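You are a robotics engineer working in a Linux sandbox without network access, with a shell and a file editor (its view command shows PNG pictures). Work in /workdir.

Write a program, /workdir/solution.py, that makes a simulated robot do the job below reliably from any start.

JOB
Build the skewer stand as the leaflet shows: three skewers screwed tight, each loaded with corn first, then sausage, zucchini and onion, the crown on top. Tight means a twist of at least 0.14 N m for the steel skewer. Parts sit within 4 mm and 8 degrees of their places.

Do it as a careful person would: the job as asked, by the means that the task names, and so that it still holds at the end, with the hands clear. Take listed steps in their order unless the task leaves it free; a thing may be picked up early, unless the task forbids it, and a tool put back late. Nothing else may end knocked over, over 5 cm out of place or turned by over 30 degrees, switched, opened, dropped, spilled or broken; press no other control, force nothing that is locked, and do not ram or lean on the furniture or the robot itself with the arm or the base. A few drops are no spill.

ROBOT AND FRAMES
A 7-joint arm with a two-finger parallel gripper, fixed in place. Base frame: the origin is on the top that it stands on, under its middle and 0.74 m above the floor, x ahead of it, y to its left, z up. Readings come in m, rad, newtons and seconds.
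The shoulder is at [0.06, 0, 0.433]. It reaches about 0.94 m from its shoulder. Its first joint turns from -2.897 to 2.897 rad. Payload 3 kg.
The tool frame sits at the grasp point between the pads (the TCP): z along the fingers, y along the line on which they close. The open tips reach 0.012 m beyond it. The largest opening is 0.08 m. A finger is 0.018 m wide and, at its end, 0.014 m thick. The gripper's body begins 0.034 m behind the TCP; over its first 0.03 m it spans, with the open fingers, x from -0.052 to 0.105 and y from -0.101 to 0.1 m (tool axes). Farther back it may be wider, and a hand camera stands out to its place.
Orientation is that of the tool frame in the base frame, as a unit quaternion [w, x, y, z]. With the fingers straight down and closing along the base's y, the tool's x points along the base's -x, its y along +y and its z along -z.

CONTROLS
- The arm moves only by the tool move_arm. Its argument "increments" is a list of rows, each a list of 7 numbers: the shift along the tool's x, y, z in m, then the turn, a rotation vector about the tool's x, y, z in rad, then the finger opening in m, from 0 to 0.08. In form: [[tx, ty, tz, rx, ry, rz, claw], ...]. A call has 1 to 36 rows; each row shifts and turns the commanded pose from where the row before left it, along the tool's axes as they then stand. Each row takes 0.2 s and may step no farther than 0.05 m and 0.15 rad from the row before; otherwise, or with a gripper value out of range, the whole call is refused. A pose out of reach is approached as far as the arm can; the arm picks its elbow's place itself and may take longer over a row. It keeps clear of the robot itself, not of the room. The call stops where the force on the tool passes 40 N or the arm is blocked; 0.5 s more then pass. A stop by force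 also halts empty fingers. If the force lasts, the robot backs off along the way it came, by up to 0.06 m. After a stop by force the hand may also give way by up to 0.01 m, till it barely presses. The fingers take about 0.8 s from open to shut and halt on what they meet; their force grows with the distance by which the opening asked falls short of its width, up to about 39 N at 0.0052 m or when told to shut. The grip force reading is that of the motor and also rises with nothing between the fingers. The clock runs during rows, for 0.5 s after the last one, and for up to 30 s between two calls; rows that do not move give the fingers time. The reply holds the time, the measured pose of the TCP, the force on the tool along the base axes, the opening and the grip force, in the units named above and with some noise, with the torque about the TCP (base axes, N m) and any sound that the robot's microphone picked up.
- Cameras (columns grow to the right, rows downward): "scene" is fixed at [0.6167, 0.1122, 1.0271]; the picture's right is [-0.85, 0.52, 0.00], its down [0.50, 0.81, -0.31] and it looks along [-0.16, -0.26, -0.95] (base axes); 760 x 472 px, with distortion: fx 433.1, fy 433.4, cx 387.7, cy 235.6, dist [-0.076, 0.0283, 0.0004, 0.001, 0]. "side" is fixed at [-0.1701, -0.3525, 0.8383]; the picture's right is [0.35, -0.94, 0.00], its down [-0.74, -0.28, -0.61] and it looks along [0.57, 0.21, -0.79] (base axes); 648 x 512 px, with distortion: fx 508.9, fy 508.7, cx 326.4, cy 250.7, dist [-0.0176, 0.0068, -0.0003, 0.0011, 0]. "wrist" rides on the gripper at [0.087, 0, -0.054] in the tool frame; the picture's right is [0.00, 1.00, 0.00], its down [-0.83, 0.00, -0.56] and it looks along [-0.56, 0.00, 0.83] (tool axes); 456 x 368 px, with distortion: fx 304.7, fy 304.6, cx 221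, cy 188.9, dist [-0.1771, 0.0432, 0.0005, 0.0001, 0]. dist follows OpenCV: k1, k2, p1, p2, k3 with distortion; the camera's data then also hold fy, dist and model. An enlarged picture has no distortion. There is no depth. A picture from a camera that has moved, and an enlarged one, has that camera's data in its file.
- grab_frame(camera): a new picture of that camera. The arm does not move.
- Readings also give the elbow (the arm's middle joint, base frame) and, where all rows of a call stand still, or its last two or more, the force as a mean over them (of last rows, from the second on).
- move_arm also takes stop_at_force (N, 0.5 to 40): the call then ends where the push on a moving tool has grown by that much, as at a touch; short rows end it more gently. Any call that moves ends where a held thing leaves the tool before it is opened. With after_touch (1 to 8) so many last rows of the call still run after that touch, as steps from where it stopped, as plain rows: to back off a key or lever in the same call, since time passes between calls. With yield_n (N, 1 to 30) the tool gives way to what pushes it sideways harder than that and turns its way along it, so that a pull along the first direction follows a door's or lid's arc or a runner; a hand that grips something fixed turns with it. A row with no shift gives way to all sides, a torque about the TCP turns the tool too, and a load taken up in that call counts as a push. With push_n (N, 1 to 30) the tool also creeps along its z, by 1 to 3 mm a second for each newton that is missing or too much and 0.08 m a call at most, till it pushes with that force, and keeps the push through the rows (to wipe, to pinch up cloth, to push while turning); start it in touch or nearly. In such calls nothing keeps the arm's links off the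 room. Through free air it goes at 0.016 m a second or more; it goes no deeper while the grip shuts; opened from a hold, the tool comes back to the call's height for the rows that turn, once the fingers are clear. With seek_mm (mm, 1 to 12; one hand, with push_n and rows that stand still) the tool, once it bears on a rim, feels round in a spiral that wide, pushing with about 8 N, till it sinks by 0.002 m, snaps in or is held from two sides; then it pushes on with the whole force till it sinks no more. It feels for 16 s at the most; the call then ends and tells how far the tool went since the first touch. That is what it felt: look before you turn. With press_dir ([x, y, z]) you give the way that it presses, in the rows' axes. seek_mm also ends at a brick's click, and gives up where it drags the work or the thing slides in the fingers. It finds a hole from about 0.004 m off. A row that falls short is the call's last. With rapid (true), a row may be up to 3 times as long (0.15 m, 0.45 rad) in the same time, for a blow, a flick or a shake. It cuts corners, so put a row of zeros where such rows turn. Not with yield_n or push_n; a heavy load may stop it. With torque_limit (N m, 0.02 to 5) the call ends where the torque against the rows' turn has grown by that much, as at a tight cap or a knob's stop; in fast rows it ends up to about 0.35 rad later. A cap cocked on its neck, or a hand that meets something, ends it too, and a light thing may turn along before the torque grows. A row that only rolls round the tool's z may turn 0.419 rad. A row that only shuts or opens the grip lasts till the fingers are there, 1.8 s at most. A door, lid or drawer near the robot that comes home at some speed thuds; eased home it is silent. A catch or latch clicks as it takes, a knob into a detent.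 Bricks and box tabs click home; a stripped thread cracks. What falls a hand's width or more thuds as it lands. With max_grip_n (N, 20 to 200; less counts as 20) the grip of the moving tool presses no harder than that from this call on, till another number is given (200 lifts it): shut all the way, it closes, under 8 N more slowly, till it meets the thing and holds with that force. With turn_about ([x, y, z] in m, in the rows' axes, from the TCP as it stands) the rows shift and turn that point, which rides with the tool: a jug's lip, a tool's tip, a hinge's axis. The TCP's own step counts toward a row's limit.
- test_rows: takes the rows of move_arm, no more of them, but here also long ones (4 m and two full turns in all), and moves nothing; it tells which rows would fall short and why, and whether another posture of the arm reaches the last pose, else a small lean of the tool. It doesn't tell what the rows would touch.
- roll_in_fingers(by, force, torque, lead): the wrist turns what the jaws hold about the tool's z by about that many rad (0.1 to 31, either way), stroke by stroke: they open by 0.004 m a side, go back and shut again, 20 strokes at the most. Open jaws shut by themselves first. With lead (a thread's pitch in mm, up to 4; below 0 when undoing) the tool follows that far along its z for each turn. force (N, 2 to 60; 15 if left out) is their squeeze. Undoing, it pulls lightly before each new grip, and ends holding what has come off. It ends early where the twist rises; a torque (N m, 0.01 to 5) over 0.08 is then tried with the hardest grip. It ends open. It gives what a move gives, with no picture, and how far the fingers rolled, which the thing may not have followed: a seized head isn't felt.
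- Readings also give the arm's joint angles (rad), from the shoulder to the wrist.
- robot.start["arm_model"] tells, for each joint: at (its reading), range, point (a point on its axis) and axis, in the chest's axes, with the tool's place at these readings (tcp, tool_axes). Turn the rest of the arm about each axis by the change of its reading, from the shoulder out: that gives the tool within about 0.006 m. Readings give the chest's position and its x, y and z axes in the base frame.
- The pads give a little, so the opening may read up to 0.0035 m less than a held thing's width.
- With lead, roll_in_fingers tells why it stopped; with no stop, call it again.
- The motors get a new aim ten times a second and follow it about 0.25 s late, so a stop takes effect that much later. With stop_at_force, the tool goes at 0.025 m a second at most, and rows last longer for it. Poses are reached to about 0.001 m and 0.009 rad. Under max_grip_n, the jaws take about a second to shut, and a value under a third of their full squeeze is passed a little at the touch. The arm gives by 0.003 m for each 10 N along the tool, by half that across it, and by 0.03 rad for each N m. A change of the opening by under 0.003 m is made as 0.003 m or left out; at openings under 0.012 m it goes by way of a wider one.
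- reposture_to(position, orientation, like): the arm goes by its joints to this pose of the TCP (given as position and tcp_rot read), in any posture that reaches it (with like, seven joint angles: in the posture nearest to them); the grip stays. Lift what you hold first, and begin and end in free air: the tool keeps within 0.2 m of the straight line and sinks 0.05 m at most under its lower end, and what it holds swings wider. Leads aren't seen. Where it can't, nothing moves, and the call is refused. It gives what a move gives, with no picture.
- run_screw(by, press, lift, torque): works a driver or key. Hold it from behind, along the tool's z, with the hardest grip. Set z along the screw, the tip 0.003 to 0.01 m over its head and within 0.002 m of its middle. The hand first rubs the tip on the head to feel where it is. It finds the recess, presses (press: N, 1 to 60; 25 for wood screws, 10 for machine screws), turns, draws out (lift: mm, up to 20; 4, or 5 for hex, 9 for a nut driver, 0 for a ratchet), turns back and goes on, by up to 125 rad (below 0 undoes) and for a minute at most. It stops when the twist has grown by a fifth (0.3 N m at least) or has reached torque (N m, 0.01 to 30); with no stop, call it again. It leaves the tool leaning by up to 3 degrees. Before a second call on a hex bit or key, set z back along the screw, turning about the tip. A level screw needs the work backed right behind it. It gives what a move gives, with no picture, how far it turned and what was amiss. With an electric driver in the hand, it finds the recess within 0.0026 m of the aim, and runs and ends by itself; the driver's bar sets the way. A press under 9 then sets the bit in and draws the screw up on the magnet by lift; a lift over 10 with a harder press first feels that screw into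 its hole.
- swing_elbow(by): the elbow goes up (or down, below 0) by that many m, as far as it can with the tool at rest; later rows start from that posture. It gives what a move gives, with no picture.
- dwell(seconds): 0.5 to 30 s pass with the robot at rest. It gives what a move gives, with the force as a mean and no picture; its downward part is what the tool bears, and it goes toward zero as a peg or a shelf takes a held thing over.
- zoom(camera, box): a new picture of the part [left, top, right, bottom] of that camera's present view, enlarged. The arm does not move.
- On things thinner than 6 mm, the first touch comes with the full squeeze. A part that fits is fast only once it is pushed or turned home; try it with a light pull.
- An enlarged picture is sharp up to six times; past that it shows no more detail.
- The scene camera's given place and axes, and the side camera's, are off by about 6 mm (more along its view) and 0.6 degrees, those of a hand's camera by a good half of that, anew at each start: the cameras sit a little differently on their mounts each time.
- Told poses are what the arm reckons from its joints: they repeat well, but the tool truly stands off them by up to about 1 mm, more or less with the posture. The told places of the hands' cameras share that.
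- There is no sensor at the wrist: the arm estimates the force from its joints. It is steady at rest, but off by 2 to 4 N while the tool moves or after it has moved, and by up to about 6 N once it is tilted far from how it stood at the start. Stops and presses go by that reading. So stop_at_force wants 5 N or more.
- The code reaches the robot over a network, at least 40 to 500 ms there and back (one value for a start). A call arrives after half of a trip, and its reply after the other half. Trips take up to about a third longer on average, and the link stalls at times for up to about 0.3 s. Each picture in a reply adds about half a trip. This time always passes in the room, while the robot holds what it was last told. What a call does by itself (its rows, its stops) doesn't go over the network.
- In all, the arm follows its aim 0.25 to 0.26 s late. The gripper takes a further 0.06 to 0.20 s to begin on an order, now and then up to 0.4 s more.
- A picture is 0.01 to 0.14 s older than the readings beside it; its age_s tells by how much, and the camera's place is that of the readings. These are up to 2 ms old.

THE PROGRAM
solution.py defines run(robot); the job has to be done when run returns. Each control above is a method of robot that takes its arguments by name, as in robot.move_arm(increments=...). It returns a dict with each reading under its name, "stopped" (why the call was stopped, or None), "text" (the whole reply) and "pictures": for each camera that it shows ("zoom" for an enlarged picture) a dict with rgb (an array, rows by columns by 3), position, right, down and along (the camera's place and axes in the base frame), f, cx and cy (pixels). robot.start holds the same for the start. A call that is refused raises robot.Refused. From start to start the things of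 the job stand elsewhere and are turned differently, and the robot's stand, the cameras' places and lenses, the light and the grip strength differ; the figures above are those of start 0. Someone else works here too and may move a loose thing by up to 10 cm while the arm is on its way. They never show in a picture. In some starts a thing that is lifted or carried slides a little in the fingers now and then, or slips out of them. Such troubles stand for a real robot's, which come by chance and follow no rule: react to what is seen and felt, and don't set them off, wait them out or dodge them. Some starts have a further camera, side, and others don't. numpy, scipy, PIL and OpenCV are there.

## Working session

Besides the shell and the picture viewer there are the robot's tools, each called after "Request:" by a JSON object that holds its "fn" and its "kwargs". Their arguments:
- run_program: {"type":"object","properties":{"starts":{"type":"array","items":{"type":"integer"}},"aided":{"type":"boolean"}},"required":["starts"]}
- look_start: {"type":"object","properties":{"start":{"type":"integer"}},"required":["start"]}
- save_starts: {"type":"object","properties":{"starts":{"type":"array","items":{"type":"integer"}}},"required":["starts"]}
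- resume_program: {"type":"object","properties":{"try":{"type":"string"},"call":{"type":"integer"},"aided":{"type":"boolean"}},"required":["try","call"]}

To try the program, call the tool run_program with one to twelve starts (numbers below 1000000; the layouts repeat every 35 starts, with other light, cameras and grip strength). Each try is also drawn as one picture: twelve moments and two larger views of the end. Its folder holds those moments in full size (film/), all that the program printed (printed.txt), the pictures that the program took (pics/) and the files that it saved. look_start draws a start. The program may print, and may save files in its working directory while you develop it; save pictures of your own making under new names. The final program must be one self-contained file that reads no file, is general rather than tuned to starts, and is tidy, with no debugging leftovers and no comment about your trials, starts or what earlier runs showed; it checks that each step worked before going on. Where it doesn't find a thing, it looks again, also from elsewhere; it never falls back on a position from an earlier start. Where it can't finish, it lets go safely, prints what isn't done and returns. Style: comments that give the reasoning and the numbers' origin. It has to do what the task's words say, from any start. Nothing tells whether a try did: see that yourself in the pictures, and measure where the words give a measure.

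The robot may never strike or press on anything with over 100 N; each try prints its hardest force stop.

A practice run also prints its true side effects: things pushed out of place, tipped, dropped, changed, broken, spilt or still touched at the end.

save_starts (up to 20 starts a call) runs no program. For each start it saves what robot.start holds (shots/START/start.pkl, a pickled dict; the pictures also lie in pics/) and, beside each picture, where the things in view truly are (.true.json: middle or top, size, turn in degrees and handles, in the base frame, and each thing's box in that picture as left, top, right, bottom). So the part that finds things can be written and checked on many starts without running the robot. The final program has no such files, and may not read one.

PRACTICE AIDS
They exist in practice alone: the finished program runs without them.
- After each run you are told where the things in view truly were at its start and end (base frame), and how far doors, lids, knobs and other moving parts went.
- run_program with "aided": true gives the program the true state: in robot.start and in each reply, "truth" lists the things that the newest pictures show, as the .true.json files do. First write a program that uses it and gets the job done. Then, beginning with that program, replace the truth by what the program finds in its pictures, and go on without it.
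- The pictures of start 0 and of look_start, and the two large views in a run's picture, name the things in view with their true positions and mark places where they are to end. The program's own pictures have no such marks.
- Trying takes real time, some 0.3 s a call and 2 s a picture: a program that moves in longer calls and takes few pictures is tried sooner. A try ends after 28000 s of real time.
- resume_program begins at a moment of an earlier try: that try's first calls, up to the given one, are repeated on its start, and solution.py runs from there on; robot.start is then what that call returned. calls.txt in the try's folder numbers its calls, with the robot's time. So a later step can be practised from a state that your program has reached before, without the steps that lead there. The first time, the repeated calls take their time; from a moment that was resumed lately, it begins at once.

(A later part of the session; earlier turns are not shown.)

```bash
cd /workdir && cat src/g_arm.py src/j_hand.py src/k_job.py
```

```text
# ---------------------------------------------------------------------------- the arm

FINGERS_DOWN = pose(turn=np.diag([-1.0, 1.0, -1.0]))
TOUCH = 6.0  # N; the force reading wanders by up to 4 N in motion


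def bearing(point):
    return heading(point - SHOULDER)


def hand_pose(position, twist, pitch=0.0):
    """Fingers down; with a pitch above 0 the hand leans away from its camera."""
    position = np.asarray(position, float)
    return pose(position, (bearing(position) + twist) * UP) @ FINGERS_DOWN @ pose(turn=(0, pitch, 0))


def polar(tool):
    """A tool pose as bearing, radius, height, twist and lean (two numbers)."""
    position, turn = tool[:3, 3], (tool @ FINGERS_DOWN)[:3, :3]
    _, _, z, w = Rotation.from_matrix(turn).as_quat()
    yaw = 2 * np.arctan2(z, w)
    lean = rotation_vector(pose(turn=-yaw * UP)[:3, :3] @ turn)
    twist = wrap(yaw - bearing(position) - TWIST_MIDDLE) + TWIST_MIDDLE
    return np.array([bearing(position), apart(position, SHOULDER), position[2], twist, *lean[:2]])


def from_polar(numbers):
    angle, radius, height, twist, *lean = numbers
    position = SHOULDER * [1, 1, 0] + radius * level(angle) + height * UP
    return pose(position, (angle + twist) * UP) @ pose(turn=(*lean, 0)) @ FINGERS_DOWN


def arc(start, end):
    """Poses from one to another, round the shoulder and within the last joint's range."""
    a, b = polar(start), polar(end)
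    change = b - a
    length = np.linalg.norm([change[0] * max(a[1], b[1]), change[1], change[2]])
    angle = abs(change[0] + change[3]) + np.linalg.norm(change[4:])
    count = int(np.ceil(max(length / 0.045, angle / 0.135, 1e-9)))
    return [from_polar(a + change * k / count) for k in range(1, count + 1)]


def straight(start, end):
    shift, turn = end[:3, 3] - start[:3, 3], rotation_vector(end @ inverse(start))
    count = int(np.ceil(max(np.linalg.norm(shift) / 0.049, np.linalg.norm(turn) / 0.148, 1e-9)))
    return [pose(start[:3, 3] + shift * k / count, pose(turn=turn * k / count)[:3, :3] @ start[:3, :3])
            for k in range(1, count + 1)]


class Arm:
    """Moves are worked out from the measured pose, so that errors do not add up."""

    def __init__(self, robot):
        self.robot, self.reading = robot, robot.start
        self.opening = min(robot.start["opening"], 0.08)

    @property
    def tool(self):
        w, x, y, z = self.reading["tcp_rot"]
        return pose(self.reading["position"], Rotation.from_quat([x, y, z, w]).as_matrix())

    def rows(self, poses, start=None, openings=None):
        """The robot rounds each row to four decimals, so each row makes up for those before it."""
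        reached, rows = self.tool if start is None else start, []
        for goal, opening in zip(poses, openings or repeat(self.opening)):
            step = inverse(reached) @ goal
            row = np.r_[step[:3, 3], rotation_vector(step), opening].round(4)
            reached = reached @ pose(row[:3], row[3:6])
            rows.append(row.tolist())
        return rows

    def send(self, rows, **options):
        """Run rows; returns whether they ran to their end."""
        for first in range(0, len(rows), 36):
            self.reading = self.robot.move_arm(increments=rows[first:first + 36], **options)
            if self.reading["stopped"]:
                return False
        return True

    def still(self, count):
        return [[0.0] * 6 + [float(self.opening)]] * count

    def follow(self, poses, rest=0, **options):
        """Go through these poses in steps that a row allows, then stand for some rows."""
        steps = [step for a, b in zip([self.tool, *poses], poses) for step in straight(a, b)]
        return self.send(self.rows(steps) + self.still(rest), **options)

    def steer(self, point, target, steps):
        """Sink by 0.001 at a time, bringing a point of the tool over a target.

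        The joints stick and slip by about 0.001 of the tool's way, so corrections at rest
        only hunt to and fro. In steady small steps the arm follows to 0.0002.
        """
        for count in range(steps):
            off = (target - place(self.tool, point)) * [1, 1, 0]
            if count and np.linalg.norm(off) < 0.0003:
                break
            self.follow([shifted(self.tool, (0.7 if count else 1) * off - 0.001 * UP)])

    def sink(self, depth, gently=0.0):
        """Go straight down till something is touched; over the first part in steps of 0.001."""
        stops = [*np.arange(0.001, min(gently, depth), 0.001), depth]
        return self.follow([shifted(self.tool, -stop * UP) for stop in stops], stop_at_force=TOUCH)

    def grip(self, opening, **options):
        self.opening = opening
        self.send(self.still(1), **options)

    def reaches(self, poses):
        """Ask the robot whether it can follow these poses."""
        picks = np.unique(np.linspace(0, len(poses) - 1, 36).astype(int))
        reply = self.robot.test_rows(increments=self.rows([poses[k] for k in picks]))
        return "every row is in reach" in reply["text"]

    @property
    def winding(self):
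        """How far the upper arm's two turning joints have run against each other."""
        return abs(self.reading["joint angles"][2])

    def lift_elbow(self):
        """The arm picks its elbow's place itself, but the plans reckon with an elbow that is up.

        Once the upper arm is wound by nearly a quarter turn, lifting would wind it further.
        """
        out = unit(Posture(self.tool[None]).wrist[0] - SHOULDER)
        left, elbow = unit(np.cross(UP, out)), self.reading["elbow"] - SHOULDER
        if abs(np.arctan2(elbow @ left, elbow @ np.cross(out, left))) > 0.2 and self.winding < 1.4:
            self.reading = self.robot.swing_elbow(by=0.1)

    def swing_to(self, goal):
        """Go by the joints into the posture with the elbow straight above the forearm.

        On long sweeps by rows the elbow drifts aside, towards the post of the robot's stand.
        """
        x, y, z, w = map(float, Rotation.from_matrix(goal[:3, :3]).as_quat())
        angle, radius, _, twist, _, _ = map(float, polar(goal))
        lean = 3 * (radius - 0.52)  # the upper arm's, by the arm's model
        self.reading = self.robot.reposture_to(
            position=[float(value) for value in goal[:3, 3]], orientation=[w, x, y, z],
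            like=[angle, lean, 0.0, 2.3, 0.0, 1.2, -twist])
        self.send(self.still(1))


# ---------------------------------------------------------------------------- handling parts

# Where a part catches on a rim, it is tried again this far aside (tool axes), on two rings
# round the aim. The camera is least sure along x, so that comes first.
PECKS = [np.zeros(3), *circle(0.0011, 0, 6)[[0, 3, 1, 4, 2, 5]], *circle(0.0022, 0, 10)[[0, 5, 1, 6, 9, 4, 2, 7, 8, 3]]]


def squared(frame, height):
    """A part's pose in tool axes once the flat pads have closed on it at this height."""
    axis = unit(frame[:3, 2] * [1, 0, 1])
    turn = pose(turn=np.cross(frame[:3, 2], axis)) @ frame
    return pose(place(frame, height * UP) * [1, 0, 1] - height * axis, turn[:3, :3])


class Handler(Scout):
    """Takes parts, watches them in the fingers, and lets them go."""

    def __init__(self, robot):
        super().__init__(robot)
        self.in_sight = None  # the held part's pose as the camera measured it last

    def first_in_reach(self, plans, what):
        for plan in plans[:4]:
            route = self.layout.route(self.arm.tool, plan.path[-1], self.arm.reading["opening"], self.held)
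            if route.gap > LEAST and self.arm.reaches(route.path + list(plan.path[::-1])):
                return plan
        raise Setback(f"there is no way to {what}")

    def in_vain(self, part, plan, why):
        """Note a failed try, so that the next goes for another part or comes from another side."""
        part.misses += 1
        self.layout.bumps.append(plan.path[0])
        return Setback(f"the {part.kind} {why}")

    def close_in(self, part, planner):
        """Bring the open fingers to just before a part, looking on the way. Returns the plan."""
        for _ in range(3):
            plan = self.first_in_reach(planner(), f"reach the {part.kind}")
            planned = part.pose
            self.arm.opening = 0.08
            self.travel(plan.path[-1])
            views = [self.look()]
            self.notice(views[0])
            self.watch_pan(views[0])
            if part not in self.layout.loose or part.belief < SURE:
                raise self.in_vain(part, plan, "is not where it was")
            self.locate(part, views)
            plan = self.layout.adapted(plan, planned, part)
            if plan is None:
                continue
            planned, self.way_out, self.arm.opening = part.pose, plan.path, plan.opening
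            self.move(plan.path[:1:-1], rest=2)
            views.append(self.look())
            if not self.locate(part, views):
                raise self.in_vain(part, plan, "does not look as it should")
            plan = self.layout.adapted(plan, planned, part)
            if plan is not None:
                self.way_out = plan.path
                return plan
            self.withdraw()
        raise Setback(f"the {part.kind} cannot be approached")

    def make_room(self, part):
        """Pull a slice to a better place, if it lies where the hand would hardly get round it."""
        if any(plan.gap > ENOUGH / 2 for plan in self.layout.plan_take(part, self.arm.tool)):
            return
        pull = self.layout.best_pull(part, self.arm.tool)
        if pull is None or not self.layout.plan_drag(part, pull, self.arm.tool):
            return
        plan = self.close_in(part, lambda: self.layout.plan_drag(part, pull, self.arm.tool))
        self.move([shifted(plan.path[0], 0.005 * UP)])
        self.arm.sink(0.009, gently=0.009)
        self.move(self.arm.tool @ plan.work[1:], push_n=TOUCH)
        part.pose, part.seen_from = shifted(part.pose, pull), np.inf
        self.way_out = descents(self.arm.tool[None], 0.1)[0]
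        self.withdraw()

    def take(self, part, puts):
        if part.kind in FOODS:
            self.make_room(part)
        plan = self.close_in(part, lambda: self.layout.plan_take(part, self.arm.tool, puts))
        height, width = GRIPS[part.kind]
        self.move(plan.path[1::-1], stop_at_force=TOUCH)
        self.arm.grip(0.0, max_grip_n=20 if part.kind in FOODS else 200)  # food gets the gentlest grip
        self.held = Part(part.kind, squared(inverse(self.arm.tool) @ part.pose, height))
        self.in_sight = self.measure_held(self.look(), self.held.pose, 0.002).pose
        if not self.gripping():
            self.let_go()
            raise self.in_vain(part, plan, "is not between the fingers")
        self.layout.loose.remove(part)
        self.withdraw()

    def gripping(self):
        """Whether the opening fits the held part; the pads give by up to 0.0035."""
        return -0.004 < self.arm.reading["opening"] - GRIPS[self.held.kind][1] < 0.003

    def measure_held(self, view, guess, reach):
        doubt = np.array([0.5, 0.5, 0.5, 12, 12, 12 * (self.held.kind == "crown")]) * reach
        if self.held.kind == "skewer":
            doubt[2:5] = 0
        found = fit(SHAPES[self.held.kind], view.tool @ guess, [view], doubt, reach)
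        return found._replace(pose=inverse(view.tool) @ found.pose)

    def check_grip(self, view):
        """Compare the held part with how it looked when it was gripped, and follow it if it has slid."""
        if not self.gripping():
            raise Setback(f"the {self.held.kind} has slipped")
        now = likelier(*(self.measure_held(view, self.in_sight, reach) for reach in (0.002, 0.008)))
        outline = circle(0.015, top_of(self.held.kind), 8)
        before, after = (view.pixels(place(view.tool @ frame, outline)) for frame in (self.in_sight, now.pose))
        slide = np.linalg.norm(after - before, axis=1).mean() * np.linalg.norm(place(view.tool, now.pose[:3, 3]) - view.eye) / view.focal[0]
        if now.support < 0.3 or slide > 0.002:
            raise Setback(f"the {self.held.kind} has slid in the fingers")
        if slide > 0.0007:
            self.held.pose = squared(now.pose @ inverse(self.in_sight) @ self.held.pose, GRIPS[self.held.kind][0])
            self.in_sight = now.pose

    def let_go(self):
        self.arm.grip(min(GRIPS[self.held.kind][1] + RELEASE, 0.08))
        self.held = None

    def set_down(self):
        """Stand the held part on a free, level place, to take it anew."""
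        held = self.held
        for spot_ in self.layout.free_places(held.kind, self.arm.tool[:3, 3])[:12]:
            yaws = YAWS[:16:4] if held.kind == "crown" else YAWS[:1]
            plans = [plan for yaw in yaws for plan in self.layout.plan_put(held, pose(spot_) @ yaw, HOVER - GRIPS[held.kind][0], self.arm.tool)]
            plans = [plan for plan in plans if plan.gap > ENOUGH]
            if plans:
                break
        plan = self.first_in_reach(plans, f"set the {held.kind} down")
        self.travel(plan.path[-1])
        self.way_out = plan.path
        self.move([shifted(plan.path[0], 0.02 * UP)])
        self.arm.sink(0.028, gently=0.028)
        part = Part(held.kind, self.layout.room.flat(self.arm.tool @ held.pose))
        self.let_go()
        self.layout.loose.append(part)
        self.withdraw()

    def lower_onto(self, plan, deep_enough):
        """Line the held part up by eye and lower it along a plan, till its underside is deep enough."""
        on_pan = inverse(self.layout.pan) @ plan.path[0] @ self.held.pose
        drop = plan.path[-1, 2, 3] - plan.path[0, 2, 3]
        self.travel(plan.path[-1])
        self.way_out = descents(plan.path[:1], max(drop, HOVER - plan.path[0, 2, 3]))[0]
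        for aside in PECKS:
            view = self.look()
            self.check_grip(view)
            self.locate_pan(view)
            goal = self.layout.pan @ on_pan @ inverse(self.held.pose)
            goal = shifted(goal, goal[:3, :3] @ aside * [1, 1, 0])
            self.arm.steer(self.held.pose[:3, 3], place(goal, self.held.pose[:3, 3]), 4)
            self.arm.sink(self.arm.tool[2, 3] - goal[2, 3], gently=2.5 * ABOVE)
            if self.gripping() and (self.arm.tool @ self.held.pose)[2, 3] < deep_enough:
                return
            self.move([shifted(goal, (drop + 0.003) * UP), shifted(goal, drop * UP)], rest=1)
        raise Setback(f"the {self.held.kind} does not go on")

    def get_free(self):
        """Open the fingers unless they hold a loose part, and get the hand up."""
        if self.held and not self.gripping():
            self.let_go()
        elif not self.held and self.arm.reading["grip_force"] > 5:
            self.arm.grip(min(self.arm.reading["opening"] + RELEASE, 0.08))
        self.withdraw()

    def recover(self):
        """After a setback: get the hand up and empty, and find out where things are now."""
        held, below = self.held, self.arm.tool[:3, 3] * [1, 1, 0]
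        self.get_free()
        if held and not self.held:
            self.arm.opening = 0.08
            self.search({held.kind: len(self.sure_of(held.kind)) + 1}, [below])
        if self.surveyed:
            self.follow_pan()
        if self.held:
            self.set_down()


# ---------------------------------------------------------------------------- the job

TRIES = 8  # for each part
LEAD = 0.001  # the thread's pitch
# A skewer is seated after three turns, and it follows the fingers to within 4 %. Much more
# would do harm: a seated rod rolls between the pads and drags the pan along.
SPIN = 3.18 * TURN
TIGHT = 0.14  # N m, as the job asks
WRENCH_GRIP = 30  # N; on a foot that gives about 0.3 N m, and more would twist the pan round
STROKES = (1, 1, 1, 5 / 6, 4 / 6, 3 / 6)  # on a foot, as shares of the longest


class Builder(Handler):
    """The leaflet's steps. Each can be begun again after a setback."""

    def __init__(self, robot):
        super().__init__(robot)
        self.to_spin = 0.0  # how far the newest skewer has yet to be turned by its rod

    def steps(self):
        steps = {"find the parts": self.survey}
        for index in range(3):
            steps[f"screw on skewer {index + 1}"] = partial(self.screw_on, index)
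            steps[f"tighten skewer {index + 1}"] = partial(self.tighten, index)
        for kind, index in product(FOODS, range(3)):
            steps[f"put {kind} on skewer {index + 1}"] = partial(self.load, kind, index)
        return {**steps, "put the crown on": partial(self.load, "crown", 2)}

    def persist(self, name, step, recover):
        """Do a step, recovering and trying again after each setback; returns whether it is done."""
        for attempt in range(TRIES):
            try:
                if attempt:
                    recover()
                step()
                return True
            except (Setback, self.robot.Refused) as why:
                print(f"Try {attempt + 1} to {name} failed: {why}")
        return False

    def fetch(self, kind, puts):
        """Take the part of this kind that is surest and, of equals, nearest to the robot."""
        self.unwind()
        self.search({kind: 1})
        parts = [part for part in self.layout.loose if part.kind == kind]
        if not parts:
            raise Setback(f"no {kind} is to be seen")
        self.take(min(parts, key=lambda part: apart(part.spot, SHOULDER) - 2 * part.belief + 0.3 * part.misses), puts)

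    def turning(self, index, start, angle, step=0.13, lead=0.0):
        """Poses that turn the hand clockwise about a stud, sinking by lead for each turn."""
        stud = self.layout.stud(index)
        return [stud @ pose(-lead * part / TURN * UP, -part * UP) @ inverse(stud) @ start
                for part in np.linspace(0, angle, 2 + int(abs(angle) / step))[1:]]

    def set_on(self, index):
        """Set a skewer on its stud. Returns the plan for turning it, with the fingers still on its rod."""
        self.fetch("skewer", lambda held: self.layout.plan_strokes(index, held))
        plan = self.first_in_reach(self.layout.plan_strokes(index, self.held), "screw the skewer on")
        down = plan._replace(path=np.array([shifted(plan.path[0], -0.004 * UP), plan.path[-1]]))
        self.lower_onto(down, (THREAD_START + STUD_TOP) / 2)
        self.held, self.to_spin = None, SPIN
        self.layout.stacks[index].append("skewer")
        return plan

    def reach_down(self, plans, what):
        """Put the open fingers round a skewer that is on its stud. Returns the plan for turning it."""
        plan = self.first_in_reach(plans, f"grip the skewer's {what}")
        self.arm.opening = plan.opening
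        self.travel(plan.path[-1])
        self.way_out = plan.path
        self.move(plan.path[::-1], stop_at_force=TOUCH + 2)
        return plan

    def screw_on(self, index):
        """Spin a skewer down by its rod, stroke by stroke."""
        plan = self.reach_down(self.layout.plan_strokes(index), "rod") if self.layout.stacks[index] else self.set_on(index)
        start = self.arm.tool
        self.way_out = descents(start[None], HOVER - start[2, 3])[0]
        strokes = max(1, int(np.ceil(self.to_spin / plan.work)))
        angle = self.to_spin / strokes
        # Each stroke returns the way it went, so the fingers find the rod where they left
        # it. Only an upright hand turns quickly without straying.
        step = 0.3 if tilt(start) > np.pi - 0.05 else 0.14
        there = [start, *self.turning(index, start, angle, step, LEAD)]
        there, back = there + there[-1:] * 2, there[::-1] + there[:1] * 2
        rows = self.arm.rows(there + back, start, [0.0] * len(there) + [plan.opening] * len(back))
        self.arm.opening = plan.opening
        for _ in range(strokes):
            if not self.arm.send(rows, rapid=True):
                raise Setback(self.arm.reading["stopped"])
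            self.to_spin -= angle
        self.withdraw()

    def wrench(self, index, start, angle, opening):
        """Grip a skewer's foot, turn it, let go and turn back. Returns the twist at the stroke's end.

        The torque reading wanders by 0.1 N m with every move, but by only half that as the
        fingers open, so the twist is taken to be what drops then.
        """
        self.arm.grip(0.0, max_grip_n=WRENCH_GRIP)
        if abs(self.arm.reading["opening"] - 2 * FOOT_RADIUS) > 0.004:
            raise Setback("the skewer's foot is not between the fingers")
        there = self.turning(index, start, angle, 0.14)
        self.move(there)
        loaded = self.arm.reading["wrist_torque"][2]
        self.arm.grip(opening)
        twist = loaded - self.arm.reading["wrist_torque"][2]
        self.move(there[-2::-1] + [start])
        return twist

    def tighten(self, index):
        """The thin rod slips before it is tight, so the last 25 degrees are turned by the foot.

        The pads bite on it only once in 30 degrees, and best in a brisk stroke. So three
        strokes sweep more than that; the others end earlier, to feel the twist in a bite.
        A low reading is a reason to tighten again, but not to leave the stand unfinished.
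        """
        twist = TIGHT
        for _ in range(3):
            if twist < TIGHT / 2:  # it hardly resists, so it may not be down yet
                self.to_spin = SPIN / 2
                self.screw_on(index)
            self.unwind()
            self.follow_pan()
            plan = self.reach_down(self.layout.plan_tighten(index), "foot")
            start = self.arm.tool
            twists = [self.wrench(index, start, share * plan.work, plan.opening) for share in STROKES]
            twist = np.mean(sorted(twists)[-2:])
            self.withdraw()
            self.follow_pan()
            if twist >= TIGHT + 0.03:  # the two highest of some noisy readings overstate it by so much
                return
        print(f"Skewer {index + 1} was turned till the pads slipped; the twist felt like {twist:.2f} N m.")

    def load(self, kind, index):
        layout, stack = self.layout, self.layout.stacks[index]
        if kind not in stack:
            self.fetch(kind, lambda held: layout.plan_load(held, index, self.arm.tool))
            plan = self.first_in_reach(layout.plan_load(self.held, index, self.arm.tool), f"put the {kind} on")
            self.lower_onto(plan, TIPS - 0.008)
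            self.let_go()
            stack.append(kind)
            self.withdraw()
        self.arm.grip(0.08)
        if not self.in_place(Part(kind, layout.home(kind, index))):
            # It may only be hidden. It has gone astray if there is a loose one too many.
            if self.search({kind: layout.missing(kind) + 1}):
                stack.remove(kind)
                raise Setback(f"the {kind} is not on the stand")
            print(f"The {kind} went on, but could not be seen in its place.")

    def stand_clear(self):
        """Leave the hand empty and high over the table."""
        self.get_free()
        if self.held:
            self.set_down()
        if self.layout:
            angle, _, _, twist, _, _ = polar(self.arm.tool)
            self.travel(from_polar([angle, 0.4, 0.4, twist, 0, 0]))


def run(robot):
    builder = Builder(robot)
    left = builder.steps()
    for name, step in list(left.items()):
        if not builder.persist(name, step, builder.recover):
            break
        del left[name]
    builder.persist("take the hand away", builder.stand_clear, builder.get_free)
    print(f"Not done: {', '.join(left)}." if left else "The stand is built.")
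```

```bash
cd /workdir && cat src/i_scout.py; cat dev/lib.py dev/brief.sh
```

```text
# ---------------------------------------------------------------------------- finding things


# How far the hand camera may sit from its told place, by the robot's description.
SEAT_DOUBT = np.array([0.003, 0.003, 0.007, 0.006, 0.006, 0.006])


class Setback(Exception):
    """A step went wrong in a way that another try may mend."""


def top_of(kind):
    """Height of the face by which a part is known."""
    return FOODS[kind].height if kind in FOODS else {"skewer": FOOT_HEIGHT, "crown": KNOB_TOP}[kind]


class Scout:
    """Finds the room, the pan and the parts, and keeps track of them."""

    def __init__(self, robot):
        self.robot, self.arm, self.camera = robot, Arm(robot), Camera(robot.start)
        self.layout, self.held, self.surveyed = None, None, False
        self.way_out = []  # poses from the present work up to where the hand may travel

    def look(self):
        picture = self.robot.grab_frame(camera="wrist")["pictures"]["wrist"]
        return View(picture, self.camera, self.arm.reading["opening"])

    def move(self, poses, **options):
        if not self.arm.follow(list(poses), **options):
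            if self.layout:
                self.layout.bumps.append(self.arm.tool)
            raise Setback(self.arm.reading["stopped"])

    def travel(self, goal):
        route = self.layout.route(self.arm.tool, goal, self.arm.reading["opening"], self.held)
        if route.gap < LEAST:
            raise Setback("there is no clear way")
        self.move(route.path, rest=2)
        self.arm.lift_elbow()

    def withdraw(self):
        """Go up by the way that was planned, from its nearest pose on."""
        way, self.way_out = list(self.way_out), []
        if way:
            nearest = np.argmin([np.linalg.norm(tool[:3, 3] - self.arm.tool[:3, 3]) for tool in way])
            self.move(way[min(nearest + 1, len(way) - 1):])

    def unwind(self):
        """Turn a wound upper arm back, high up and with the hand empty.

        Where the robot finds no way to, it does farther out, where that arm stands upright.
        """
        angle, _, _, twist, _, _ = polar(self.arm.tool)
        for radius in (0.4, 0.53):
            goal = from_polar([angle, radius, 0.36, np.clip(twist, -0.5, 1.0), 0, 0])
            if self.arm.winding > 1.0 and self.layout.gaps(goal[None, None], 0.08)[0] > ENOUGH:
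                self.travel(goal)
                with suppress(self.robot.Refused):
                    self.arm.swing_to(goal)

    def survey(self):
        """Look all round from high up, where nothing stands, then closer where needed."""
        self.camera = Camera(self.robot.start)
        angle, _, _, twist, _, _ = polar(self.arm.tool)
        self.move(arc(self.arm.tool, from_polar([angle, 0.36, 0.42, twist, 0, 0])))
        views = []
        for angle in np.linspace(1, -1, 7) * np.copysign(TURN / 4, angle):
            self.arm.swing_to(hand_pose(SHOULDER * [1, 1, 0] + 0.35 * level(angle) + 0.48 * UP, 0, 0.33))
            views.append(self.look())
        self.camera.wood = wood_colour(views)
        self.layout = Layout(find_room(views))
        self.find_pan(views)
        around = self.circle_pan(HOVER)
        self.fit_pan(around, SEAT_DOUBT)
        views += around
        self.layout.room = find_room(views)
        for view in views:
            self.notice(view)
        self.search(NEEDED)
        self.fit_pan(around + self.circle_pan(0.1), SEAT_DOUBT)
        self.camera.doubt, self.layout.order, self.surveyed = 0.002, self.layout.best_order(), True

    def places_to_search(self, first):
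        """Each look covers about 0.4 by 0.5 m, so these overlap. A second round looks from elsewhere."""
        grid = place(self.layout.room.corner, list(product((0.15, 0.4, 0.65), (0.15, 0.45, 0.72), [0.0])))
        grid = grid[self.layout.room.distance(grid) > 0]
        return [*first, *sorted(grid, key=lambda point: apart(point, first[0] if first else self.layout.room.corner[:3, 3]))] * 2

    def looks_round(self, first=()):
        eyes = []
        for point in self.places_to_search(first):
            tool = self.layout.vantage(point, eyes)
            if tool is not None and self.layout.route(self.arm.tool, tool, 0.08, self.held).gap > LEAST:
                self.travel(tool)
                view = self.look()
                eyes.append(view.eye)
                yield view

    def find_pan(self, views):
        room = self.layout.room
        for batch in chain([views], ([view] for view in self.looks_round())):
            found = [one for view in batch for one in spot(view, "pan", *view.footprint(), least=0.4)
                     if room.on_table(one.pose[:3, 3], 0.05) and room.in_line(view.eye, one.pose[:3, 3])]
            if found:
                self.layout.pan = max(found, key=lambda one: one.score).pose
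                return
        raise Setback("the pan is nowhere to be seen")

    def circle_pan(self, height, count=4, hidden=True):
        """Views of the pan from up to four sides; the arm cannot hold the hand upright nearer than 0.33."""
        middle = self.layout.pan[:3, 3]
        middle = middle + max(0, 0.33 - apart(middle, SHOULDER)) * level(bearing(middle))
        twists = sorted((-1.0, 0.3, 1.6, 2.9), key=lambda twist: abs(twist - polar(self.arm.tool)[3]))[:count]
        views = []
        for twist in sorted(twists, reverse=bool(polar(self.arm.tool)[3] > np.mean(twists))):
            top = max(height, HOVER)
            path = descents(hand_pose(middle + height * UP, twist)[None], top - height)
            if self.layout.gaps(path, 0.08, self.held)[0] > ENOUGH:
                self.travel(path[0, -1])
                self.way_out = path[0]
                self.move(path[0, :1], rest=2)
                views.append(self.hide_known(self.look()) if hidden else self.look())
                self.withdraw()
        return views

    def fit_pan(self, views, seat_doubt=np.zeros(6)):
        """Measure the pan in several views. The camera's true seat is the one with which they agree."""
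        if not views:
            raise Setback("the hand cannot get over the pan")
        pan = self.layout.pan
        for doubt, reach, share in ((0.004, 0.015, 1), (0.0013, 0.003, 0.6)):
            pan, support, _ = fit(pan_shape, pan, views, (doubt, doubt, 0, 0, 0, 10 * doubt), reach, share * seat_doubt)
        if support < 0.65:
            raise Setback("the pan is not where it was")
        self.layout.pan = pan

    def follow_pan(self):
        """The pan is loose: measure it anew after work on it, and search for it if it has gone."""
        height = HOVER + (GRIPS[self.held.kind][0] if self.held else 0)
        views = self.circle_pan(height, 2)
        try:
            self.fit_pan(views)
        except Setback:
            self.find_pan([self.look()])
            self.fit_pan(self.circle_pan(height))

    def watch_pan(self, view):
        """The hand must not go down beside a stand that someone has moved."""
        middle = self.layout.pan[:3, 3]
        if any(apart(one.pose[:3, 3], middle) > 0.015 for one in spot(view, "pan", middle, 0.22, least=0.5)[:1]):
            raise Setback("the pan is not where it was")

    def hide_known(self, view):
        """Leave what stands on the pan and what the hand holds out of a view."""
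        for part in self.layout.built() + ([Part(self.held.kind, view.tool @ self.held.pose)] if self.held else []):
            hide_part(view, part.kind, part.pose)
        return view

    def plain_sight(self, view, part):
        """Whether a view must show a part, if that is where it is thought to be."""
        top = place(part.pose, top_of(part.kind) * UP)
        return (view.tones(circle(0.028, 0, 12, top)).seen.all() and unit(view.eye - top) @ part.pose[:3, 2] > 0.75
                and self.layout.room.in_line(view.eye, top))

    def plausible(self, view, kind, top):
        """Whether a loose part can be where a view shows the like of its top."""
        room = self.layout.room
        if kind == "skewer":  # the crown's rings and the board's corners look like a foot
            if (any(apart(top, crown.spot) < STUD_CIRCLE + 0.008 for crown in self.sure_of("crown"))
                    or room.board.distance(top * [1, 1, 0]) < 0.005):
                return False
        return room.on_table(top, 0.01) and room.in_line(view.eye, top) and apart(top, self.layout.pan[:3, 3]) > PAN_RADIUS

    def notice(self, view):
        """Bring the list of loose parts up to date with a view; a near one counts more than a far one."""
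        layout = self.layout
        self.hide_known(view)
        # The corn's pale core looks like a zucchini, so corn goes first where two kinds are seen in one place.
        found = sorted(((one.score + (kind == "corn"), kind, one) for kind in NEEDED
                        for one in spot(view, kind, *view.footprint())), key=lambda entry: -entry[0])
        confirmed = []
        for _, kind, one in found:
            top = place(one.pose, top_of(kind) * UP)
            if not self.plausible(view, kind, top) or any(apart(top, other.spot) < 0.02 for other in confirmed):
                continue
            there = [old for old in layout.loose if apart(old.spot, top) < 0.02]
            if kind == "zucchini" and any(old.kind == "corn" for old in there):
                confirmed += [old for old in there if old.kind == "corn"]
                continue
            part = next((old for old in there if old.kind == kind), None)
            if part is None:
                part = Part(kind, one.pose, 0.0)
                layout.loose.append(part)
            distance = np.linalg.norm(view.eye - top)
            if distance < part.seen_from or (distance < 0.4 and apart(part.spot, top) > 0.008):
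                part.pose, part.seen_from = layout.room.rests(kind, one.pose)[0], distance
            gain = 1.5 * (one.score - 0.3) * ramp(distance, 1.1, 0.4)
            for other in {part, *there}:
                other.belief = min(1.0, other.belief + (gain if other is part else -gain))
            confirmed.append(part)
        for part in layout.loose:
            if part not in confirmed and self.plain_sight(view, part):
                part.belief -= 0.6 * ramp(np.linalg.norm(view.eye - part.spot), 0.7, 0.35)
        layout.loose = [part for part in layout.loose if part.belief > 0]

    def sure_of(self, kind):
        return [part for part in self.layout.loose if part.kind == kind and part.belief >= SURE and part.misses < 2]

    def search(self, wanted, first=()):
        """Look round till so many loose parts of each kind are known; returns whether they are."""
        def complete():
            return all(len(self.sure_of(kind)) >= count for kind, count in wanted.items())

        doubtful = [part.spot for part in self.layout.likely() if part.kind in wanted and part.belief < SURE]
        for view in [] if complete() else self.looks_round([*first, *doubtful]):
            self.notice(view)
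            if complete():
                break
        return complete()

    def locate(self, part, views):
        """Measure a part's pose exactly; returns whether the last view bears it out."""
        lean, yaw = 0.08 * (part.kind in FOODS), 0.05 * (part.kind == "crown")
        rise = 0.002 * (part.kind in FOODS)
        top = pose(place(part.pose, top_of(part.kind) * UP), part.pose[:3, :3])
        guesses = self.layout.room.rests(part.kind, top) + [part.pose]
        found = max((fit(SHAPES[part.kind], guess, views, (0.003, 0.003, rise, lean, lean, yaw), 0.01)
                     for guess in guesses), key=lambda one: one.support)
        if tilt(found.pose) < 0.07:
            flat = self.layout.room.flat(found.pose)
            found = fit(SHAPES[part.kind], flat, views, (0.0015, 0.0015, 0, 0, 0, yaw / 4), 0.003)
        last = fit(SHAPES[part.kind], found.pose, views[-1:], np.zeros(6), 0.0)
        if last.support < 0.33 or last.count < 24:
            return False
        part.pose, part.seen_from = found.pose, 0.0
        return True

    def in_place(self, part):
        """Whether a part on the stand is seen within 0.004 of its place, from here or from another side."""
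        def seen(view):
            found = fit(SHAPES[part.kind], part.pose, [view], (0.0006, 0.0006, 0.004, 0.02, 0.02, 0), 0.004)
            return found.support > 0.6 and found.count >= 24 and abs(found.pose - part.pose)[2, 3] < 0.004
        return seen(self.look()) or any(map(seen, self.circle_pan(HOVER + 0.03, hidden=False)))

    def locate_pan(self, view):
        """Measure the pan anew in a view taken from where the hand is about to work."""
        self.hide_known(view)
        found = likelier(*(fit(pan_shape, self.layout.pan, [view], (doubt, doubt, 0, 0, 0, turn), 3 * doubt)
                           for doubt, turn in ((0.001, 0.005), (0.003, 0.03))))
        if found.count >= 40 and found.support < 0.6:
            raise Setback("the pan is not where it was")
        if found.count >= 40:
            self.layout.pan = found.pose
import sys, glob, pickle, json
sys.path.insert(0,'/workdir/dev')
exec(''.join(open(f).read() for f in sorted(glob.glob('/workdir/src/[a-y]_*.py'))))
from mont import mont
from data import truth
np.set_printoptions(precision=4,suppress=True,linewidth=200)
def surveys(only=None):
    out={}
    for f in sorted(glob.glob('/workdir/runs/01[34]_start*/log.pkl')):
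        s=int(f.split('start')[1].split('/')[0])
        if only and s not in only: continue
        log,st=pickle.load(open(f,'rb')); cam=Camera(st)
        out[s]=[View(c,cam,0.08) for l,c,t in log]
    return out
def bgr(v,s=1,gam=0.8):
    return cv2.resize((255*(v.rgb[:,:,::-1]/255.)**gam).astype(np.uint8),None,fx=s,fy=s,interpolation=cv2.INTER_CUBIC)
def dots(im,q,s=1,col=(0,0,255),r=0):
    for p in q: cv2.circle(im,tuple(np.round((p+0.5)*s-0.5).astype(int)),r,col,-1)
def show(L,cols,w): mont(L,'/workdir/pics/v.png',cols,w)
KIND={'corn wheel':'corn','sausage slice':'sausage','zucchini slice':'zucchini','onion slice':'onion','steel skewer':'skewer','skewer crown':'crown','skewer pan':'pan'}
def true_pose(t,room=None):
    k=KIND[t['name']]; c=np.array(t['centre']); yaw=np.radians(t['yaw'])
    if k=='pan': return pose(c*[1,1,0],(yaw-np.pi/2)*UP)@pose((-0.0117,0,0))
    if k=='crown': return pose(c-0.017*UP,(yaw+np.pi/2)*UP)@pose((-0.0105,0,0))
    P=pose(c)
    if t['tilt']>3 and room is not None and k in FOODS:
        l=place(inverse(room.frames[1]),c); d=np.r_[l[:2]-BOARD[0,:2],BOARD[1,:2]-l[:2]]; i=d.argmin()
        out=room.corner[:3,:3]@[[-1,0,0],[0,-1,0],[1,0,0],[0,1,0]][i]
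        P=pose(c,np.cross(UP,out)*np.radians(t['tilt']))
    return P@pose(-(FOODS[k].height if k in FOODS else SKEWER_LENGTH)/2*UP)
def true_layout(s):
    room=Room(*pickle.load(open('/workdir/dev/rooms.pkl','rb'))[s]); T=[t for t in truth(s) if t['name'] in KIND]
    lay=Layout(room,[true_pose(t) for t in T if t['name']=='skewer pan'][0])
    lay.loose=[Part(KIND[t['name']],true_pose(t,room)) for t in T if t['name']!='skewer pan']
    return lay
def load(run):
    d=glob.glob(f'/workdir/runs/{run}')[0]; log,st=pickle.load(open(d+'/log.pkl','rb')); cam=Camera(st)
    files=[f for f in sorted(glob.glob(d+'/pics/*_wrist.png'),key=lambda f:int(f.split('/')[-1].split('_')[0])) if '/000_' not in f]
    assert len(files)>=len(log),(len(files),len(log))
    for e,f in zip(log,files):
        e['file']=f; e['view']=View(dict(e['pic'],rgb=cv2.imread(f)[:,:,::-1]),cam,e['opening'])
    return log,st,cam
def offsets(shape,frame,v,reach=0.002):
    """rows: body xyz, along xyz, outward offset (m), clear, for the points in view"""
    E=shape(place(inverse(frame),v.eye)); tagged=[]
    p=Probe(v,shape,frame,reach); o,c=p.peaks()
    return np.c_[E[p.use,:6],o,c]
def calibrated(run,s):
    log,st,cam=load(run); lay=true_layout(s); cam.wood=wood_colour([e['view'] for e in log[:7]])
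    V=[e['view'] for e in log if e['tag'].startswith('pan')]
    f=fit(pan_shape,lay.pan,V,(0.003,0.003,0,0,0,0.03),0.012,seat_doubt=(0.003,0.003,0.007,0.006,0.006,0.006))
    f=fit(pan_shape,f.pose,V,(0.001,0.001,0,0,0,0.01),0.003,seat_doubt=(0.002,0.002,0.002,0.004,0.004,0.004))
    cam.doubt=0.002
    for e in log: e['view']=View(dict(e['pic'],rgb=cv2.imread(e['file'])[:,:,::-1]),cam,e['opening'])
    return log,cam,f.pose
def crop(v,P,size,pts=None,n=380,gam=0.7):
    q=v.pixels(P); h=size*v.focal[0]/np.linalg.norm(P-v.eye)/2; k=2*h/n
    M=np.array([[k,0,q[0]-h],[0,k,q[1]-h]]); im=cv2.warpAffine(bgr(v,1,gam),M,(n,n),flags=cv2.INTER_CUBIC|cv2.WARP_INVERSE_MAP)
    if pts is not None:
        for p in (v.pixels(pts)-q+h)/k: cv2.circle(im,tuple(np.round(p).astype(int).clip(-999,999)),1,(0,0,255),-1)
    return im
def drawn(v,shape,frame,size,z=0.012,**k): return crop(v,place(frame,(0,0,z)),size,place(frame,shape(place(inverse(frame),v.eye))[:,:3]),**k)
def quick(s):
    """the calibrated views of run 016, from the stored calibration"""
    log,st,cam=load(f'016_start{s}'); cam.error,cam.wood,pan=pickle.load(open('/workdir/dev/cal.pkl','rb'))[s]; cam.doubt=0.002
    for e in log: e['view']=View(dict(e['pic'],rgb=cv2.imread(e['file'])[:,:,::-1]),cam,e['opening'])
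    return log,cam,pan
class Replay:
    """views and states of a traced run"""
    def __init__(s,run):
        s.dir=glob.glob(f'/workdir/runs/{run}')[0]; d=pickle.load(open(s.dir+'/states.pkl','rb')); s.states,s.views=d[:2]; s.calls=d[2] if len(d)>2 else None
        s.files=[f for f in sorted(glob.glob(s.dir+'/pics/*_wrist.png'),key=lambda f:int(f.split('/')[-1].split('_')[0])) if '/000_' not in f]
    def state(s,n):
        ks=sorted(s.states); return s.states[max([k for k in ks if k<=n] or ks[:1])]
    def builder(s,n):
        st=s.state(n); b=Builder.__new__(Builder); b.camera=Camera.__new__(Camera); b.camera.__dict__.update(error=st['error'],wood=st['wood'],seat=st['seat'],doubt=0.002)
        L=b.layout=Layout(Room(*st['room']),st['pan']); L.order=st.get('order',(0,1,2)); L.stacks=[list(x) for x in st['stacks']]; L.loose=[Part(*p) for p in st['loose']]
        b.held=st['held'] and Part(*st['held'][:2]); b.in_sight=st['held'] and st['held'][2]; return b
    def view(s,n,b=None):
        b=b or s.builder(n); k=min(range(len(s.views)),key=lambda k:abs(s.views[k][0]-n)); f=s.files[k]
        j=json.load(open(f[:-4]+'.json')); j['rgb']=cv2.imread(f)[:,:,::-1]
        if len(s.views[k])>2: j.update(s.views[k][2])
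        j.setdefault('f',j.get('fx')); return View(j,b.camera,s.views[k][1])
def masked(v): im=bgr(v); im[v.open==0]=im[v.open==0]//2+np.uint8([60,0,0]); return im
def true_at(R,n,room):
    """true parts at call n of an aided run (the newest truth that lists them)"""
    T=next((c[10] for c in R.calls if c[0]>=n and c[10]),None)
    return [Part(KIND[t['name']],true_pose(t,room)) for t in T or [] if t['name'] in KIND and t['name']!='skewer pan']
def fk(s,q):
    """joint points and axes in the base frame"""
    m=pickle.load(open(f'/workdir/shots/{s}/start.pkl','rb'))['arm_model']; T=pose((0,0,0.433)); pts=[];axs=[]
    for k in range(7):
        p,a=np.array(m['point'][k]),unit(np.array(m['axis'][k])); pts.append(place(T,p)); axs.append(T[:3,:3]@a)
        T=T@pose(p,a*(q[k]-m['at'][k]))@pose(-p)
    return np.array(pts),np.array(axs),T@pose(m['tcp'],np.transpose(m['tool_axes']))
def tool_of(c): w,x,y,z=c[4]; return pose(c[3],Rotation.from_quat([x,y,z,w]).as_matrix())
#!/bin/bash
# the unusual lines of a run's traces
for d in /workdir/runs/$1; do echo "== $(basename $d) $(tail -1 $d/trace.txt) pecks: $(awk '/SCREW_ON|LOAD/{if(n>1)printf "%s:%d ",k,n; n=0;k=$2$3} /sink off/{n++} END{if(n>1)printf "%s:%d",k,n}' $d/trace.txt)"
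grep -B${2:-0} -A${3:-0} ">>\|left the tool\|blocked\|limit at\|in_place False\|crack" $d/trace.txt | cut -c1-175; done
```

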